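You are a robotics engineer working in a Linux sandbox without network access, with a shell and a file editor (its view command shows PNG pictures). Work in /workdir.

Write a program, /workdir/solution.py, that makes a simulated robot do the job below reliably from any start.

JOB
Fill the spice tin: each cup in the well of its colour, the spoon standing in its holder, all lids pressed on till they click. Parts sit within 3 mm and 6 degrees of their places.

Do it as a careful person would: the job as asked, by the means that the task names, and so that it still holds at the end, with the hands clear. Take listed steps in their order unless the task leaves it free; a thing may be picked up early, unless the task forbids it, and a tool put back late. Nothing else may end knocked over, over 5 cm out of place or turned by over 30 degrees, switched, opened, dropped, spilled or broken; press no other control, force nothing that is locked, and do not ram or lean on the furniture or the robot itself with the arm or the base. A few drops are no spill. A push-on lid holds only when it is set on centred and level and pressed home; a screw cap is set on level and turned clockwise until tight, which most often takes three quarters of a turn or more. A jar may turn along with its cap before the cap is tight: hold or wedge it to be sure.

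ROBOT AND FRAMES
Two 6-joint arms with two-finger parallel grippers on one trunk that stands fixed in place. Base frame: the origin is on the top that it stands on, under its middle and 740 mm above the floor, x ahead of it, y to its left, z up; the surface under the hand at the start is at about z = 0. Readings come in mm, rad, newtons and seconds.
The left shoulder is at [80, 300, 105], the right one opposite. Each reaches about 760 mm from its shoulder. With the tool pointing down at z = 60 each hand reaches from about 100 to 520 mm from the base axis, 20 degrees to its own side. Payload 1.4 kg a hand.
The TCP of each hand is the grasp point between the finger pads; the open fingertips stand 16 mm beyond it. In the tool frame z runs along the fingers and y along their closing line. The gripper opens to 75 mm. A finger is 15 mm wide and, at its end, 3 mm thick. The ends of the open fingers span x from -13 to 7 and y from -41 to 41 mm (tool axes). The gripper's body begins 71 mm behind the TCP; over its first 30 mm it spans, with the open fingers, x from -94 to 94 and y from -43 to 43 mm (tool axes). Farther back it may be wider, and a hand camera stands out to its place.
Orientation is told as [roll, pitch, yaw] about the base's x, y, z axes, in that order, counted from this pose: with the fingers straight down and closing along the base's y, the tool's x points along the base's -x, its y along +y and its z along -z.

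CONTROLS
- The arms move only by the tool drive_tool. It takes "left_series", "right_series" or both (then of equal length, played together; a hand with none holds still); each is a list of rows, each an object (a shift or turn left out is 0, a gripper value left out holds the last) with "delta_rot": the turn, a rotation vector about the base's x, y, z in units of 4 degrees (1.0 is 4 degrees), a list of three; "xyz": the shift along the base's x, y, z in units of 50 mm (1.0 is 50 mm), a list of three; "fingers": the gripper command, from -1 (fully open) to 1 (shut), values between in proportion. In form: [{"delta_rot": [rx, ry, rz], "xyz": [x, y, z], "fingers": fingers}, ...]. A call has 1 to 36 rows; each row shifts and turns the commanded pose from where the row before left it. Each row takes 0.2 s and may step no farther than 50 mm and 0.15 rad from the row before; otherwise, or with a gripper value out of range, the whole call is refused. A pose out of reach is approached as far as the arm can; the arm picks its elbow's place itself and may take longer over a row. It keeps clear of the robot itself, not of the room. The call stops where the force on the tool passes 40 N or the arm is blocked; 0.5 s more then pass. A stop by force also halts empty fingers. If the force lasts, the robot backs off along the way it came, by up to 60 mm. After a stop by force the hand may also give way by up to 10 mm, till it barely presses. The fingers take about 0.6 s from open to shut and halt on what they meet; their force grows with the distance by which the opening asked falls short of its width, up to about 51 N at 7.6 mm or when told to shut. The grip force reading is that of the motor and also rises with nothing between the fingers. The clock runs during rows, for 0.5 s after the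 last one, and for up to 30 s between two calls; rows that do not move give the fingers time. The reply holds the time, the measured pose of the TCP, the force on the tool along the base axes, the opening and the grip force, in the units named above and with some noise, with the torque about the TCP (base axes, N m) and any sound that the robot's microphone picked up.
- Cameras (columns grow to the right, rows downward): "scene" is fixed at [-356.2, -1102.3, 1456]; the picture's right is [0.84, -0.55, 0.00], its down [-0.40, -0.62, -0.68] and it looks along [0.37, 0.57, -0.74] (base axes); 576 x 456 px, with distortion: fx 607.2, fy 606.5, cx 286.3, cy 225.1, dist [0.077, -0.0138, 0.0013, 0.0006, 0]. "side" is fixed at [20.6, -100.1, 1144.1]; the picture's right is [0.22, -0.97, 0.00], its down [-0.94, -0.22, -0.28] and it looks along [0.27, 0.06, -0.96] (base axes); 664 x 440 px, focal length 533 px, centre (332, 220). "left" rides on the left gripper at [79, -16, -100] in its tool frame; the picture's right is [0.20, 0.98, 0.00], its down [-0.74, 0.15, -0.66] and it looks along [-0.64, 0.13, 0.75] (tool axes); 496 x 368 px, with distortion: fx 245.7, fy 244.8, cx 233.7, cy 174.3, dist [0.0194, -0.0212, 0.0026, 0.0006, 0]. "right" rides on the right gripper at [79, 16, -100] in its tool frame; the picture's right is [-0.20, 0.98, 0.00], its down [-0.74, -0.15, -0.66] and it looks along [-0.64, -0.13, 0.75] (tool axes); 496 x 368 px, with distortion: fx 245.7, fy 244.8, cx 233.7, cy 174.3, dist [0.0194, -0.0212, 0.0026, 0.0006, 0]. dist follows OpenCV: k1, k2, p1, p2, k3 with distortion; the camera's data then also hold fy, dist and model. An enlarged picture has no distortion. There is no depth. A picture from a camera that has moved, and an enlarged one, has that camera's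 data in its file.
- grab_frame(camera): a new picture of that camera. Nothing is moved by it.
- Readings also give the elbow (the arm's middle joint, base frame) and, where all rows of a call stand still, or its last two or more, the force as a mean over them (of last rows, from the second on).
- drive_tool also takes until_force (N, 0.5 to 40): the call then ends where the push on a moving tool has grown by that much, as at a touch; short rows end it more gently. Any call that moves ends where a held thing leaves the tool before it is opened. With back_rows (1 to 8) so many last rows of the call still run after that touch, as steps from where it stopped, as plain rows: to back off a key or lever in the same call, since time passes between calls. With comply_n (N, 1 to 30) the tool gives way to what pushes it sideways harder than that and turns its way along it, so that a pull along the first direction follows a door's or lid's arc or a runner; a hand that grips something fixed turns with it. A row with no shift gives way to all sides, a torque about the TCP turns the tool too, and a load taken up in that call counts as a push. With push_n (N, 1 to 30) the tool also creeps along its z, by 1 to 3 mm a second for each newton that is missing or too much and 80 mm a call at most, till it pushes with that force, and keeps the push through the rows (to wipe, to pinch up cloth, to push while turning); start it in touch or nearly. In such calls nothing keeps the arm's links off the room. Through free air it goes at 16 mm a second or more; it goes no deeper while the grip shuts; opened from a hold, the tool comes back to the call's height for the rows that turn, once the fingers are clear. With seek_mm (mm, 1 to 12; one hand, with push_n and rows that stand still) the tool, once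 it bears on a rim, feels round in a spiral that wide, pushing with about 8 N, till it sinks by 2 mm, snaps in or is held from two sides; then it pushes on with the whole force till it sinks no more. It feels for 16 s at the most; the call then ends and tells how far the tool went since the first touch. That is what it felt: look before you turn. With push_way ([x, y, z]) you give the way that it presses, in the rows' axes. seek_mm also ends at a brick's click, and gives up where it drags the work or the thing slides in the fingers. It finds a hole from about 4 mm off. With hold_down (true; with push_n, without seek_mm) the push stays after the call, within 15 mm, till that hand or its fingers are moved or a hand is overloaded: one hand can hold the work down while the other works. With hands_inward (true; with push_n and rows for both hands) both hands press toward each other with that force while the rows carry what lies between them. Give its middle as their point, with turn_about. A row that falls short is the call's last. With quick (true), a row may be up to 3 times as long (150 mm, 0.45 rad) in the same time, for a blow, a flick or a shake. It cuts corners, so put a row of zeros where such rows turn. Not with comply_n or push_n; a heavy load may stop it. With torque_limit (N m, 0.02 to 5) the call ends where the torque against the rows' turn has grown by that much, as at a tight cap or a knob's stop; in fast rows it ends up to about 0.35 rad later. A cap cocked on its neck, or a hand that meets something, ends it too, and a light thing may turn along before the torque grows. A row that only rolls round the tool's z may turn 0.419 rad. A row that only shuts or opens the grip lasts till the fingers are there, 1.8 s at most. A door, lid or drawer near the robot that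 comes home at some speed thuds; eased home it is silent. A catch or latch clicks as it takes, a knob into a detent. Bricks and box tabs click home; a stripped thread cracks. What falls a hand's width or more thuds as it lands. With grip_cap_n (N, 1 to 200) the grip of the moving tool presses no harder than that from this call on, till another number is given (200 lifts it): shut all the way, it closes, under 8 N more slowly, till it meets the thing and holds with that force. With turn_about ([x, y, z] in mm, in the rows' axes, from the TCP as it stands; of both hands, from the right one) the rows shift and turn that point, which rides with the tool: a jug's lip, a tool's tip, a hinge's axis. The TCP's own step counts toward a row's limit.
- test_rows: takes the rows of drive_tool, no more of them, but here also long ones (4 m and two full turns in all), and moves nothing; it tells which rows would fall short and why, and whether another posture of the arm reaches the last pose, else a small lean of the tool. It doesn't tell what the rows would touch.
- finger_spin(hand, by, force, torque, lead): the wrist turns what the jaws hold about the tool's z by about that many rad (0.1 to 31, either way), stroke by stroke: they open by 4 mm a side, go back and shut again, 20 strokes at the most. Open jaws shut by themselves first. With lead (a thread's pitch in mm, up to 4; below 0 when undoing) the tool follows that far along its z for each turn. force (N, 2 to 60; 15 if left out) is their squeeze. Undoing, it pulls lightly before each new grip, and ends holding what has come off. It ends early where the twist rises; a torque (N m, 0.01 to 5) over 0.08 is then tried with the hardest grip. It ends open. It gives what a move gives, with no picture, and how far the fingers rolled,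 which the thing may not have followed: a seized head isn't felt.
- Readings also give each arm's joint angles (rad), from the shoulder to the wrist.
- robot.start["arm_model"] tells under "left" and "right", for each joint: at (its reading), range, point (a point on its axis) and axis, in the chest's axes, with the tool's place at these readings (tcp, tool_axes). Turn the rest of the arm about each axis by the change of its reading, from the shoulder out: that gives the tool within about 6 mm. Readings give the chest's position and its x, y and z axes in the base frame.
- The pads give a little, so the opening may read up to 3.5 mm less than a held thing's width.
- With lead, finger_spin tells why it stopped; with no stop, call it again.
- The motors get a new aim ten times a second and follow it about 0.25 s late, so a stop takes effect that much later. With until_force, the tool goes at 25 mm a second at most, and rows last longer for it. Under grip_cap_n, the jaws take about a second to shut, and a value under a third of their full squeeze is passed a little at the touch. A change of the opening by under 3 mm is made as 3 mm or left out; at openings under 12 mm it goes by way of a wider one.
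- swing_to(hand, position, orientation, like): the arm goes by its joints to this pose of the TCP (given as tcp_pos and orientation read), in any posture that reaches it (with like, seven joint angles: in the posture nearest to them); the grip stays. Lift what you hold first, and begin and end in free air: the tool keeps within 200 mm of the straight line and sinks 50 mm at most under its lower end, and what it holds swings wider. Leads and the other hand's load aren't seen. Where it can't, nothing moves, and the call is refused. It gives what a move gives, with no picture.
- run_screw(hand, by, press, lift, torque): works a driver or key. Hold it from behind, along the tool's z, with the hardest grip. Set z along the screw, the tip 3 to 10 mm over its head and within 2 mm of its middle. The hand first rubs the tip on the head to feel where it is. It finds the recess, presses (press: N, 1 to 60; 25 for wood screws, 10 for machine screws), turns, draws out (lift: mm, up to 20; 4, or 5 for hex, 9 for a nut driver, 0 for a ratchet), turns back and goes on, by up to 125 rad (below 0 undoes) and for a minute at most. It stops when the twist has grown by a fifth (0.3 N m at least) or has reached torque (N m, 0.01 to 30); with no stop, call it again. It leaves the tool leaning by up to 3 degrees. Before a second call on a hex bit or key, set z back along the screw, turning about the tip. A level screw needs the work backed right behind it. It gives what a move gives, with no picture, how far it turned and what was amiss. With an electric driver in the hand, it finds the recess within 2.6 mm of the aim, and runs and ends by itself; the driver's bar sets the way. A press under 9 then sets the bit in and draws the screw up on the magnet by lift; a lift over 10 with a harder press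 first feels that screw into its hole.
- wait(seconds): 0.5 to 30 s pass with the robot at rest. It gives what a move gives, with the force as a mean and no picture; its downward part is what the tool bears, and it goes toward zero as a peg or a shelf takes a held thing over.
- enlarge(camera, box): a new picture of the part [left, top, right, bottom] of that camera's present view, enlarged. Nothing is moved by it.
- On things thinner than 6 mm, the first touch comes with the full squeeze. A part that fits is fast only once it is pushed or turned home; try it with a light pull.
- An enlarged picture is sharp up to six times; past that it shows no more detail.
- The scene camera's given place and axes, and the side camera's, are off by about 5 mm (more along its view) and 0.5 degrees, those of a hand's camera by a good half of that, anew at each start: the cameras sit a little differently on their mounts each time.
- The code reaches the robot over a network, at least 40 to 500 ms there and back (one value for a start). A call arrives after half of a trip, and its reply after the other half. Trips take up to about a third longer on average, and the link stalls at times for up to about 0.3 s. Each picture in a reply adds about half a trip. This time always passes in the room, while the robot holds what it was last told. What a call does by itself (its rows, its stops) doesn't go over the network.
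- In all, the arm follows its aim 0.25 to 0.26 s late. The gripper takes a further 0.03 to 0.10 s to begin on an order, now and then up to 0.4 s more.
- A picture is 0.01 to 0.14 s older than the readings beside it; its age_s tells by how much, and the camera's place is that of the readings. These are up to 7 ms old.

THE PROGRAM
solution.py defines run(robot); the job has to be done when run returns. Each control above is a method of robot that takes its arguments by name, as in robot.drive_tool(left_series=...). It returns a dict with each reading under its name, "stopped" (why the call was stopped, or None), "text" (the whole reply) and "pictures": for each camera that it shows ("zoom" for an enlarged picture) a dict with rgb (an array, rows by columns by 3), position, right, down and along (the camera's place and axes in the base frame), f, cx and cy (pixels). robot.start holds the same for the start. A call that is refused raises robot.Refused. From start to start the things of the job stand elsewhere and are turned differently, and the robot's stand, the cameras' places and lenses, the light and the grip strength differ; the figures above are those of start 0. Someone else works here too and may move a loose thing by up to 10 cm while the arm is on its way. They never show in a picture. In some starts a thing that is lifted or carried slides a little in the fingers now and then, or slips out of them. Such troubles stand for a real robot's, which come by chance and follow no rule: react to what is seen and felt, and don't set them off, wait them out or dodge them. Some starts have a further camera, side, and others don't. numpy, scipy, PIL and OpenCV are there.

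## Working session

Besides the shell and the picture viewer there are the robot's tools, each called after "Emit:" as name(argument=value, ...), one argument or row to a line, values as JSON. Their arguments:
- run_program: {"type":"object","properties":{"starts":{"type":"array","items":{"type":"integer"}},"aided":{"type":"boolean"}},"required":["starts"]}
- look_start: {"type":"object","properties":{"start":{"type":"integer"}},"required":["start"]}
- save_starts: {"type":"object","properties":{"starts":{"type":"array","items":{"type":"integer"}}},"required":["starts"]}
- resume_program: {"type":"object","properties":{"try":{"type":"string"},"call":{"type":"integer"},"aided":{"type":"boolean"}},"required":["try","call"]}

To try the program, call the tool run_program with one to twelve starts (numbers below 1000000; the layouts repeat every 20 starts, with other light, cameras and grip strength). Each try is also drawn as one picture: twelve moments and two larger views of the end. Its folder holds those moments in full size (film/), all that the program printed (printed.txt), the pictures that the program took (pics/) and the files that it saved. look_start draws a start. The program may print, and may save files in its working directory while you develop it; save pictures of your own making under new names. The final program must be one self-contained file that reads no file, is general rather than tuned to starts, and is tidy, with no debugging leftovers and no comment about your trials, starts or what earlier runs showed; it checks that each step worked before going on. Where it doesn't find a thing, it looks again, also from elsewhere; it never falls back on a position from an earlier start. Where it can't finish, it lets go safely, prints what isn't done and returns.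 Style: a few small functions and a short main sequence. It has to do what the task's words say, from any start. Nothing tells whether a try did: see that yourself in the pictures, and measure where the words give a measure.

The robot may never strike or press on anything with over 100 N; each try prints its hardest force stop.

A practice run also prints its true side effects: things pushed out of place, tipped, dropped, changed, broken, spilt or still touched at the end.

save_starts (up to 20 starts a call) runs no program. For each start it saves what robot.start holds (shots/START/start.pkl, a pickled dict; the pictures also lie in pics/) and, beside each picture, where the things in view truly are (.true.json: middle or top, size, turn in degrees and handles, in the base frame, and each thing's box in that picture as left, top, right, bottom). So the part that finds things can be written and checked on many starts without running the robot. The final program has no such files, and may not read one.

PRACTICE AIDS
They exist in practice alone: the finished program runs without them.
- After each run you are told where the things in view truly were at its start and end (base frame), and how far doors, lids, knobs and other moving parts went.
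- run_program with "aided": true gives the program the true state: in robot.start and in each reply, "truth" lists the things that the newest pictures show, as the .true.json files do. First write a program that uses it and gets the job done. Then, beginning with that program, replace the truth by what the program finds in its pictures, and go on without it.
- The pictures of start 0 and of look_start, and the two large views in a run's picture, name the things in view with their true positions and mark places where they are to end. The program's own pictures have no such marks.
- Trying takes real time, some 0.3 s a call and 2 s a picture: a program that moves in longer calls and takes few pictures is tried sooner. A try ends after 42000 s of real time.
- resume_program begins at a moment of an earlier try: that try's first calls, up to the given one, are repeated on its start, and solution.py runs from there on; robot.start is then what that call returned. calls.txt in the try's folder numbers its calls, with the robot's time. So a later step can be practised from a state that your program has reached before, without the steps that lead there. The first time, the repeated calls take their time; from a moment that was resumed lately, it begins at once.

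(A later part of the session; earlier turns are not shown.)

View /workdir/pics/m.jpg

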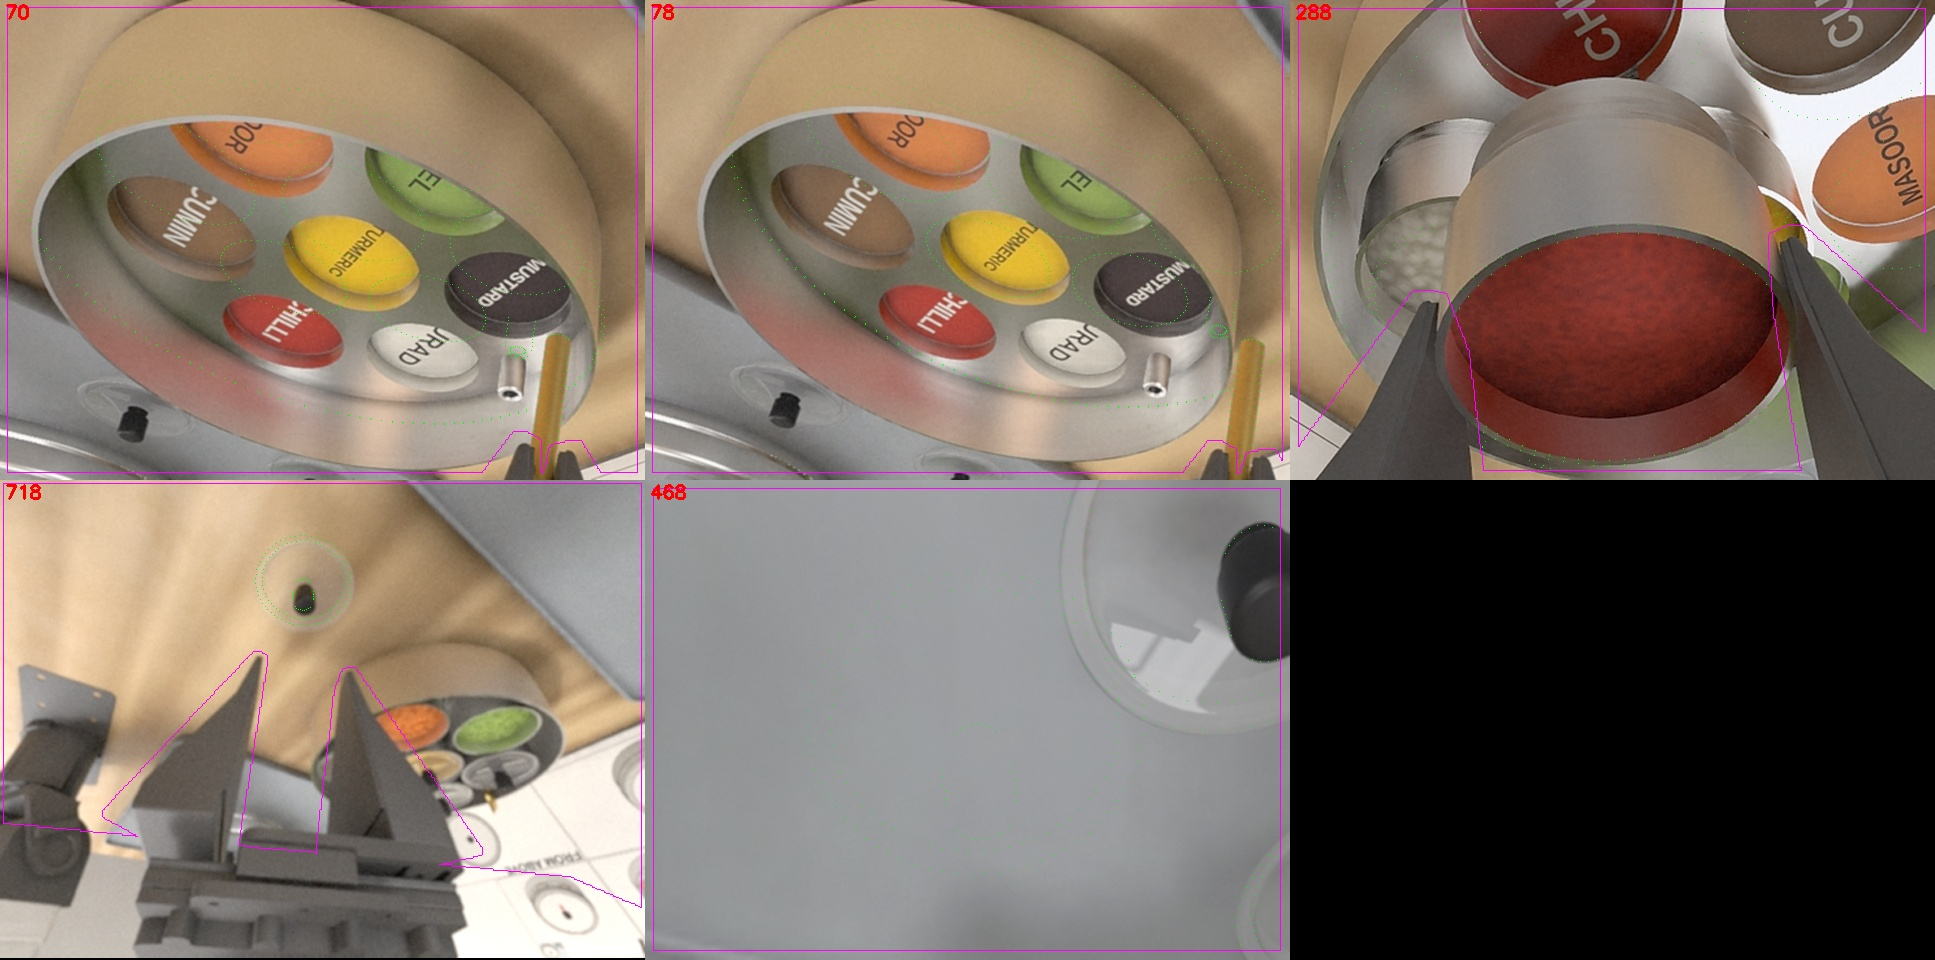

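```bash
cd /workdir && ls && wc -l src/*.py
```

```text
an1.py
an2.py
an3.py
an4.py
base.py
build.sh
dev.py
e1.py
e2.py
e3.py
ed.py
f1.py
f2.py
f3.py
f4.py
fing.pkl
fing2.pkl
k1.py
k2.py
k3.py
k4.py
k5.py
k6.py
kin.py
kin2.py
mkstate.py
mont.py
moved.py
ns.py
ov.py
pics
plot.py
prof.py
rec.pkl
runs
shots
show.py
solution.py
src
start0
state.py
t1.py
t10.py
t11.py
t12.py
t13.py
t14.py
t15.py
t16.py
t17.py
t18.py
t19.py
t2.py
t20.py
t21.py
t22.py
t23.py
t24.py
t25.py
t3.py
t4.py
t5.py
t6.py
t7.py
t8.py
t9.py
tint.pkl
tr.py
tt.py
views.pkl
vis.py
why.py
whyw.py
whyw2.py
x1.py
x2.py
x3.py
x4.py
x5.py
x6.py
x7.py
   99 src/a_base.py
  200 src/b_arm.py
  114 src/c_things.py
  139 src/d_sight.py
  147 src/e_spot.py
  158 src/f_scene.py
  231 src/g_handle.py
  224 src/h_job.py
   59 src/m_main.py
   56 src/z_dev.py
 1427 total
```

```bash
cd /workdir && cat src/a_base.py src/b_arm.py src/c_things.py
```

```text
"""Fill the spice tin: the spoon, the seven cups, their lids, and last the big lid."""
import collections
import copy
import itertools

import cv2
import numpy as np
from scipy.ndimage import gaussian_filter1d
from scipy.optimize import linear_sum_assignment
from scipy.spatial.transform import Rotation

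# Lengths are in mm and angles in degrees, except for joint angles and rotation vectors.
UP = np.array([0.0, 0.0, 1.0])
DOWN = np.diag([-1.0, 1.0, -1.0])          # tool axes with the fingers straight down


class Trouble(Exception):
    """A step did not work out."""


# ---------------------------------------------------------------- geometry

def rot(vector):
    return cv2.Rodrigues(np.asarray(vector, float))[0]


def rotvec(matrix):
    return Rotation.from_matrix(matrix).as_rotvec()


def unit(vectors):
    return vectors / (np.linalg.norm(vectors, axis=-1, keepdims=True) + 1e-9)


def heading(degrees):
    angle = np.radians(degrees)
    return np.stack([np.cos(angle), np.sin(angle), 0 * angle], -1)


def bearing(vector):
    return np.degrees(np.arctan2(vector[1], vector[0]))


def wrap(degrees, period=360.0):
    return (degrees + period / 2) % period - period / 2


def apart(a, b):
    return float(np.hypot(a[0] - b[0], a[1] - b[1]))


def at_height(point, z):
    return np.array([point[0], point[1], z], float)


def turned(yaw):
    return rot(UP * np.radians(yaw))


def yaw_of(axes):
    return bearing(axes[:, 1]) - 90


def tool_axes(yaw, lean):
    """Tool axes: the fingers lean toward `yaw` and close level across it."""
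    return turned(yaw) @ rot([0, -np.radians(lean), 0]) @ DOWN


class Body:
    """Something with a pose, which is kept in the frame of its parent."""

    def __init__(self, place, axes=np.eye(3), parent=None):
        self.place, self.axes, self.parent = np.array(place, float), axes, parent

    def pose(self):
        if self.parent is None:
            return self.place, self.axes
        place, axes = self.parent.pose()
        return place + axes @ self.place, axes @ self.axes

    def world(self, points):
        place, axes = self.pose()
        return place + points @ axes.T

    def local(self, points):
        place, axes = self.pose()
        return (points - place) @ axes

    def attach(self, parent):
        """Ride on another parent, or on none, from now on."""
        self.place, self.axes = self.pose()
        self.parent = parent
        if parent is not None:
            self.place, self.axes = parent.local(self.place), parent.pose()[1].T @ self.axes

    def rides_on(self, other):
        return self is other or (self.parent is not None and self.parent.rides_on(other))


# ---------------------------------------------------------------- the arms

JOINTS = [0, 1, 3, 4, 5, 6]                       # the readings that belong to real joints
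PLAY = np.array([7, 18, 18, 13, 11, 11]) / 1000   # rad by which friction holds each joint back
STIFFNESS = np.array([80, 80, 80, 10, 10, 10]) * 1000     # N mm for each rad that a joint lags
FULL_OPEN = 75.0
LEAST_BEND = 0.7                                  # reading of the elbow; the arm is straight at about 0.25


class Chain:
    """Kinematics of one arm."""

    def __init__(self, model, chest):
        self.rest = np.array(model["at"])[JOINTS]
        self.limits = np.array(model["range"])[JOINTS]
        self.points = np.array(model["point"])[JOINTS] + chest
        self.axes = unit(np.array(model["axis"])[JOINTS])
        self.tcp = np.array(model["tcp"]) + chest
        self.tool = Rotation.from_matrix(np.array(model["tool_axes"]).T).as_matrix()
        self.base = self.points[0]

    def forward(self, q):
        """TCP, tool axes and Jacobian (with 200 mm to a rad of turn)."""
        turn, shift, points, axes = np.eye(3), np.zeros(3), [], []
        for point, axis, angle in zip(self.points, self.axes, q - self.rest):
            points.append(turn @ point + shift)
            axes.append(turn @ axis)
            turn = turn @ rot(axis * angle)
            shift = points[-1] - turn @ point
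        tcp, axes = turn @ self.tcp + shift, np.array(axes)
        return tcp, turn @ self.tool, np.vstack([np.cross(axes, tcp - points).T, 200 * axes.T])

    def nearest(self, tcp, axes, q=None, margin=0.0):
        """The joint angles that come nearest to a pose, and whether they reach it."""
        if q is None:
            q = self.rest.copy()
            q[0] = self.axes[0, 2] * np.radians(bearing(tcp - self.base))
        for _ in range(30):
            here, now, jacobian = self.forward(q)
            error = np.r_[tcp - here, 200 * rotvec(axes @ now.T)]
            if np.linalg.norm(error) < 0.02:
                return q, True
            step = np.linalg.solve(jacobian.T @ jacobian + 4 * np.eye(6), jacobian.T @ error)
            q = np.clip(q + step / max(1, 2 * np.abs(step).max()),
                        self.limits[:, 0] + margin, self.limits[:, 1] - margin)
        return q, False


class Arm(Body):
    """One arm. Its pose is that of the TCP: the readings, corrected by what its camera has seen."""

    def __init__(self, robot, side):
        super().__init__(np.zeros(3))
        self.robot, self.side = robot, side
        self.chain = Chain(robot.start["arm_model"][side], np.array(robot.start["chest position"]))
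        self.skew, self.shift = np.eye(3), np.zeros(3)   # true pose against the readings
        self.mount = np.zeros(3)                         # true place of the camera against the given one
        self.gain = np.ones(3, np.float32)               # white balance of the camera
        self.slack = np.zeros(6)                         # command minus joint angle
        self.way, self.lead = np.ones(6), PLAY           # how the joints ran in the last landing
        self.yaw_doubt = 0.05 ** 2                       # variance of the skew about z
        self.held, self.grasp = None, None               # what it holds, and how
        self.clicked = False                             # whether a lid has clicked since it last took something
        self.read(robot.start)

    def read(self, reply):
        self.read_tcp = np.array(reply[self.side + "_tcp_pos"])
        self.read_axes = Rotation.from_euler("xyz", reply[self.side + "_orientation"]).as_matrix() @ DOWN
        self.place, self.axes = self.read_tcp + self.shift, self.skew @ self.read_axes
        self.width = reply[self.side + "_grip_width"]
        self.force = np.array(reply[self.side + "_contact_force"])
        coarse = np.array(reply[self.side + "_joint angles"])[JOINTS]
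        here, _, jacobian = self.chain.forward(coarse)
        self.q = coarse + np.linalg.pinv(jacobian[:3]) @ (self.read_tcp - here)

    def learn(self):
        """Keep what a fit has changed in the pose as the correction of the readings."""
        self.skew, self.shift = self.axes @ self.read_axes.T, self.place - self.read_tcp

    def adjust(self, shift):
        """Take the hand to be elsewhere than was thought."""
        self.place, self.shift = self.place + shift, self.shift + shift

    def nearest(self, tcp, axes, near=None, margin=0.0):
        return self.chain.nearest(tcp - self.shift, self.skew.T @ axes, near, margin)

    def reaches(self, tcp, axes):
        """Whether the pose can be had clear of the joints' limits, and with the elbow bent enough to steer finely."""
        q, reached = self.nearest(tcp, axes, margin=0.07)
        return reached and q[2] > LEAST_BEND

    def solve(self, tcp, axes, near=None):
        q, reached = self.nearest(tcp, axes, near)
        if not reached:
            raise Trouble(f"the {self.side} hand cannot reach {np.round(tcp)}")
        return q

    def drive(self, commands, opening=None, rest=0, **options):
        """Play joint commands as rows, and keep track of the slack in each joint."""
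        command = self.q + self.slack
        last, rows = self.chain.forward(command), []
        for command in commands:
            pose = self.chain.forward(command)
            shift, turn = pose[0] - last[0], rotvec(pose[1] @ last[1].T)
            parts = int(max(np.linalg.norm(shift) / 48, np.linalg.norm(turn) / 0.145)) + 1
            rows += [{"xyz": list(shift / 50 / parts), "delta_rot": list(np.degrees(turn) / 4 / parts)}] * parts
            last = pose
        rows += [{"xyz": [0, 0, 0]}] * rest
        if opening is not None:
            rows = [dict(row, fingers=float(np.clip(1 - 2 * opening / FULL_OPEN, -1, 1))) for row in rows]
        for first in range(0, len(rows), 36):
            try:
                reply = self.robot.drive_tool(**{self.side + "_series": rows[first:first + 36]}, **options)
            except self.robot.Refused as refusal:
                raise Trouble(str(refusal)) from refusal
            self.read(reply)
            self.clicked |= "snap" in str(reply.get("heard"))
            if reply["stopped"]:
                self.slack = np.zeros(6)
                raise Trouble(reply["stopped"])
        self.slack = command - self.q
        if "out of reach" in reply["text"]:          # the command has stayed where the arm could get to
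            self.slack = np.clip(self.slack, -PLAY, PLAY)

    def follow(self, path, **options):
        """Go through joint postures, leading each joint by its friction."""
        commands, last, lead, before = [], self.q, self.slack.copy(), self.q
        for q in path:
            moves = np.abs(q - last) > 0.001
            lead = np.where(moves, np.sign(q - last) * PLAY, lead)
            last = np.where(moves, q, last)
            commands.append(last + lead)
        self.drive(commands, rest=2, **options)
        slid = (np.abs(self.q - before) > 0.01) & (np.abs(self.q - path[-1]) < 0.05)
        self.slack += np.where(slid, 0.3 * (lead - self.slack), 0)

    def swing(self, tcp, axes, **options):
        """Move to a pose in free air, on a straight line as far as the arm's reach allows."""
        goal, path, ends = self.solve(tcp, axes), [self.q], []
        for place, own in ((self.place, self.axes), (tcp, axes)):
            ends.append((wrap(yaw_of(own) - bearing(place - self.chain.base)), turned(-yaw_of(own)) @ own))
        (twist, lean), (last_twist, last_lean) = ends
        count = int(max(np.linalg.norm(tcp - self.place) / 30, np.abs(goal - self.q).max() / 0.1)) + 2
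        for step in range(1, count):
            part = step / count
            place = self.place + part * (tcp - self.place)
            yaw = bearing(place - self.chain.base) + twist + part * (last_twist - twist)
            q, reached = self.nearest(place, turned(yaw) @ rot(part * rotvec(last_lean @ lean.T)) @ lean, path[-1])
            path.append(q if reached else path[-1] + (goal - path[-1]) / (count - step + 1))
        self.follow(path[1:] + [goal], **options)

    def plumb_line(self, tcp, axes, heights):
        """The postures at these heights over a pose, and which joints have a way to run between them."""
        path = np.array([self.nearest(tcp + UP * height, axes, self.q)[0] for height in heights])
        return path, np.abs(path[-1] - path[0]) > 0.0004 * min(abs(heights[-1] - heights[0]), 30)

    def lift(self, height, **options):
        """Go straight up, or down. Joints with hardly any way are left alone, as they would jump."""
        path, runs = self.plumb_line(self.place, self.axes, np.linspace(0, height, int(abs(height) / 9) + 2))
        way = np.sign(path[-1] - path[0])
        lead = np.where(self.slack * way > 0, way * np.minimum(self.slack * way, 1.5 * PLAY), way * PLAY)
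        self.drive([np.where(runs, q + lead, self.q + self.slack) for q in path[1:]], rest=1, **options)

    def land(self, tcp, axes, rise):
        """Come straight down on a pose from `rise` above it. Up there, joints with hardly any way take a run-up."""
        goal = self.solve(tcp, axes, self.q)
        path, runs = self.plumb_line(tcp, axes, np.linspace(rise, 0, int(rise / 9) + 2))
        way = np.where(runs, np.sign(goal - path[0]), 1)
        lead = np.where(way == self.way, self.lead, way * PLAY)
        stays, now = ~runs & (np.abs(goal - self.q) < 0.0012), self.q + self.slack
        if tcp[2] + rise > self.place[2] + 5:
            self.lift(tcp[2] + rise - self.place[2])
        top = np.where(runs, path[0] - way * PLAY, now)
        run_up = [goal - PLAY - 0.03] * 2 + [goal + lead - back for back in (0.02, 0.01, 0, 0)]
        self.drive([np.where(runs | stays, top, q) for q in run_up]
                   + [np.where(stays, now, np.where(runs, q, goal) + lead) for q in path], rest=1)
        self.way, self.lead = way, lead + 0.4 * np.where(stays, 0, self.slack - lead)

    def settle(self, tcp, axes, rise, within):
        """Land again and again, till the readings show the TCP close to its goal."""
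        for attempt in range(5):
            self.land(tcp, axes, rise)
            if apart(self.place, tcp) < within * (1 + attempt / 4) and abs(self.place[2] - tcp[2]) < 2.5:
                return

    def press(self, forces):
        """Press straight down, harder and harder, till something clicks."""
        before = self.q + self.slack
        give = -self.chain.forward(self.q)[2][2] / STIFFNESS
        for force in forces:
            self.drive([before + give * (force - 3), before + give * force], rest=2)
            note("press", force, self.force, self.place)
            if self.clicked:
                break
        self.drive([before + give * force / 2, before])

    def grip(self, opening, **options):
        self.drive([], opening=opening, rest=4, **options)


# ---------------------------------------------------------------- the things

# A shape has its origin in the middle of its foot. Rings are round edges: (x, y, z, radius, side), where side
# is 0 for all round, 1 for the near side alone and -1 for the far side. Tubes are its bulk: (x, y, bottom, top,
# inner radius, outer radius). Posts are tubes whose sides show. Grip is the height and width at which it is held.
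Shape = collections.namedtuple("Shape", "rings tubes posts radius height grip")
TRAY = 4.0
WELLS = {"turmeric": np.zeros(3), "urad": 61.3 * heading(-30), "mustard": 61.3 * heading(30),
         "chilli": 61.3 * heading(-90), "cumin": 61.3 * heading(-150), "fennel": 61.3 * heading(90),
         "masoor": 61.3 * heading(150)}          # in the order of the instruction sheet
HOLDER = np.array([82.2, 0.0, 29.3])              # the mouth of the spoon's holder
TIN = Shape([(x, y, 11.7, 25.7, 0) for x, y, _ in WELLS.values()]
            + [(0, 0, 50, 96, 0), (0, 0, 50, 95, 0), (82.2, 0, 28.6, 3.25, 0), (82.2, 0, 29, 5.5, -1)],
            [(0, 0, 0, 50, 95, 96)], [(82.2, 0, 12, 28.5, 0, 5.8)], 96, 50, None)
CUP = Shape([(0, 0, 42, 28, 0), (0, 0, 42, 26.5, 0)], [(0, 0, 0, 42, 0, 28)], [], 28, 42, (38.5, 56, [(-1, 10), (-3.5, 10), (-5.5, 10), (1.5, 10)]))
LID = Shape([(0, 0, 6, 29, 0), (0, 0, 3.6, 25.3, 0), (0, 0, 6.8, 4.6, 1), (0, 0, 23.5, 5.65, -1)], [], [(0, 0, 11, 22.5, 0, 6)],
            29, 24, (17, 12, [(1, 10)]))
BIG_LID = Shape([(0, 0, 30.4, 85.2, 0), (0, 0, 28, 95.3, -1), (0, 0, 12.3, 96.2, 1), (0, 0, 9.5, 98.2, 1),
                 (0, 0, 31.4, 11.1, 1), (0, 0, 51.5, 12.2, -1)], [(0, 0, 0, 28, 88, 95.3)],
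                [(0, 0, 35, 50.5, 0, 12.6)], 100, 52, (43, 25, [(1, 10)]))
SPOON = Shape([(0, 0, 0, 2.5, 1)], [(0, 0, 36, 51, 0, 2)], [(0, 0, 0, 32, 0, 2.5)], 8, 53, (43, 6, [(-2, 7)]))
HANDLE = SPOON._replace(rings=[(0, 0, 0, 2, 1)], tubes=[], posts=[(0, 0, 0.6, 25, 0, 2.5)])
SPOON_IN_STAND = SPOON._replace(rings=[(0, 0, 0, 6.8, 1), (0, 0, 15.9, 3.76, 0), (0, 0, 15.9, 6.8, -1)],
                                posts=[(0, 0, 0, 15.5, 0, 6.8), (0, 0, 16, 32, 0, 2.5)])
BOWL, BOWL_SIZE = np.array([-2.1, 0, 42.9]), np.array([4.7, 7.5, 10.1])    # half an ellipsoid, hollow toward -x
FINGER = np.array([[-39.4, 1, -26.1], [-5.7, 0, 15.9], [6.7, 0, 16], [7.2, 2.7, 17.1], [7.3, 7.7, -11],
                   [7.3, 19.6, -39.4]])           # outline from the camera's side; y counts from the pad


def both_fingers(points, opening):
    return [(points + [0, opening / 2, 0]) * [1, side, 1] for side in (1, -1)]


def stroke(start, end, count):
    """Points along a straight edge, and its direction at each."""
    parts = (np.arange(count)[:, None] + 0.7) / (count + 0.4)
    return start + parts * (end - start), np.tile(unit(end - start), (count, 1))


class Thing(Body):
    def __init__(self, name, shape, place, axes=np.eye(3), parent=None, light=0.0):
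        super().__init__(place, axes, parent)
        self.name, self.shape = name, shape
        self.light = light       # of a cup: its brightness in the view that gave it its name
        self.proof = 0.0         # how much of it has matched, summed over all views
        self.seated = False      # whether it has been seen to sit right in the tin

    def corners(self, margin):
        """Points all round its foot and its top."""
        circle = (self.shape.radius + margin) * heading(np.arange(0, 360, 30))
        return self.world(np.vstack([circle, circle + UP * self.shape.height]))

    def overlaps(self, other):
        """Whether the two stand where both cannot."""
        mine, theirs = self.pose()[0], other.pose()[0]
        return abs(mine[2] - theirs[2]) < 20 and apart(mine, theirs) < self.shape.radius + other.shape.radius - 12

    def gap(self, points):
        """How near the points come to it, or to the room under it."""
        points, gaps = self.local(points), []
        for x, y, _, top, inner, outer in self.shape.tubes + self.shape.posts:
            reach = np.linalg.norm(points[:, :2] - [x, y], axis=1)
            aside, above = np.maximum(inner - reach, reach - outer), points[:, 2] - top
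            gaps.append(np.where((aside > 0) & (above > 0), np.hypot(aside, above), np.maximum(aside, above)).min())
        return min(gaps)

    def edges(self, eye):
        """Points and directions of the edges that may show from `eye`; all in the thing's frame."""
        found = []
        for x, y, z, radius, side in self.shape.rings:
            angles = np.linspace(-180, 180, int(12 * np.sqrt(radius)), endpoint=False)
            angles = angles[side * heading(angles)[:, 0] >= 0.45 * abs(side)] + bearing(eye - [x, y, 0])
            found.append(([x, y, z] + radius * heading(angles), heading(angles + 90)))
        for x, y, bottom, top, _, radius in self.shape.posts:
            for side in radius * heading(bearing(eye - [x, y, 0]) + np.array([-90, 90])):
                found.append(stroke(side + [x, y, bottom], side + [x, y, top], int((top - bottom) / 2) + 1))
        return [np.vstack(part) for part in zip(*found)]

    def hides(self, points, eye, margin):
        """Which points it hides from `eye`, if it were thicker by `margin`."""
        points, eye = self.local(points), self.local(eye)
        hidden, rays = np.zeros(len(points), bool), eye - points
        for x, y, bottom, top, inner, outer in self.shape.tubes + self.shape.posts:
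            ends = (np.array([[bottom - margin], [top + margin]]) - points[:, 2]) / (rays[:, 2] + 1e-6)
            first, last = np.sort(np.clip(ends, 0, 1), axis=0)
            start, way = points[:, :2] - [x, y], rays[:, :2]
            closest = np.clip(-(start * way).sum(1) / (way * way).sum(1), first, last)
            reach = np.linalg.norm(start + np.array([closest, first, last])[..., None] * way, axis=2)
            hidden |= (last > first) & (reach[0] < outer + margin) & (reach.max(0) > inner + margin)
        return hidden


class Spoon(Thing):
    def edges(self, eye):
        """Those of its handle, the rim of its bowl, and the outline of the bowl's back."""
        found, circle = [super().edges(eye)], heading(np.arange(0, 360, 12))[:, :2]
        for facing in (np.array([1, 0, 0]), unit((eye - BOWL) / BOWL_SIZE)):
            across = unit(np.cross(facing, UP))
            points = circle @ [across, np.cross(across, facing)]
            points = points[(points[:, 0] >= 0) & (points[:, 2] > -0.9)]
            found.append((BOWL + points * BOWL_SIZE, unit(np.cross(facing, points) * BOWL_SIZE)))
        return [np.vstack(part) for part in zip(*found)]


class Fingers(Thing):
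    def __init__(self, arm):
        super().__init__("fingers", None, np.zeros(3), parent=arm)

    def edges(self, eye):
        found = [stroke(start, end, count) for outline in both_fingers(FINGER, self.parent.width)
                 for start, end, count in zip(outline, outline[1:], (12, 3, 2, 8, 10))]
        return [np.vstack(part) for part in zip(*found)]
```

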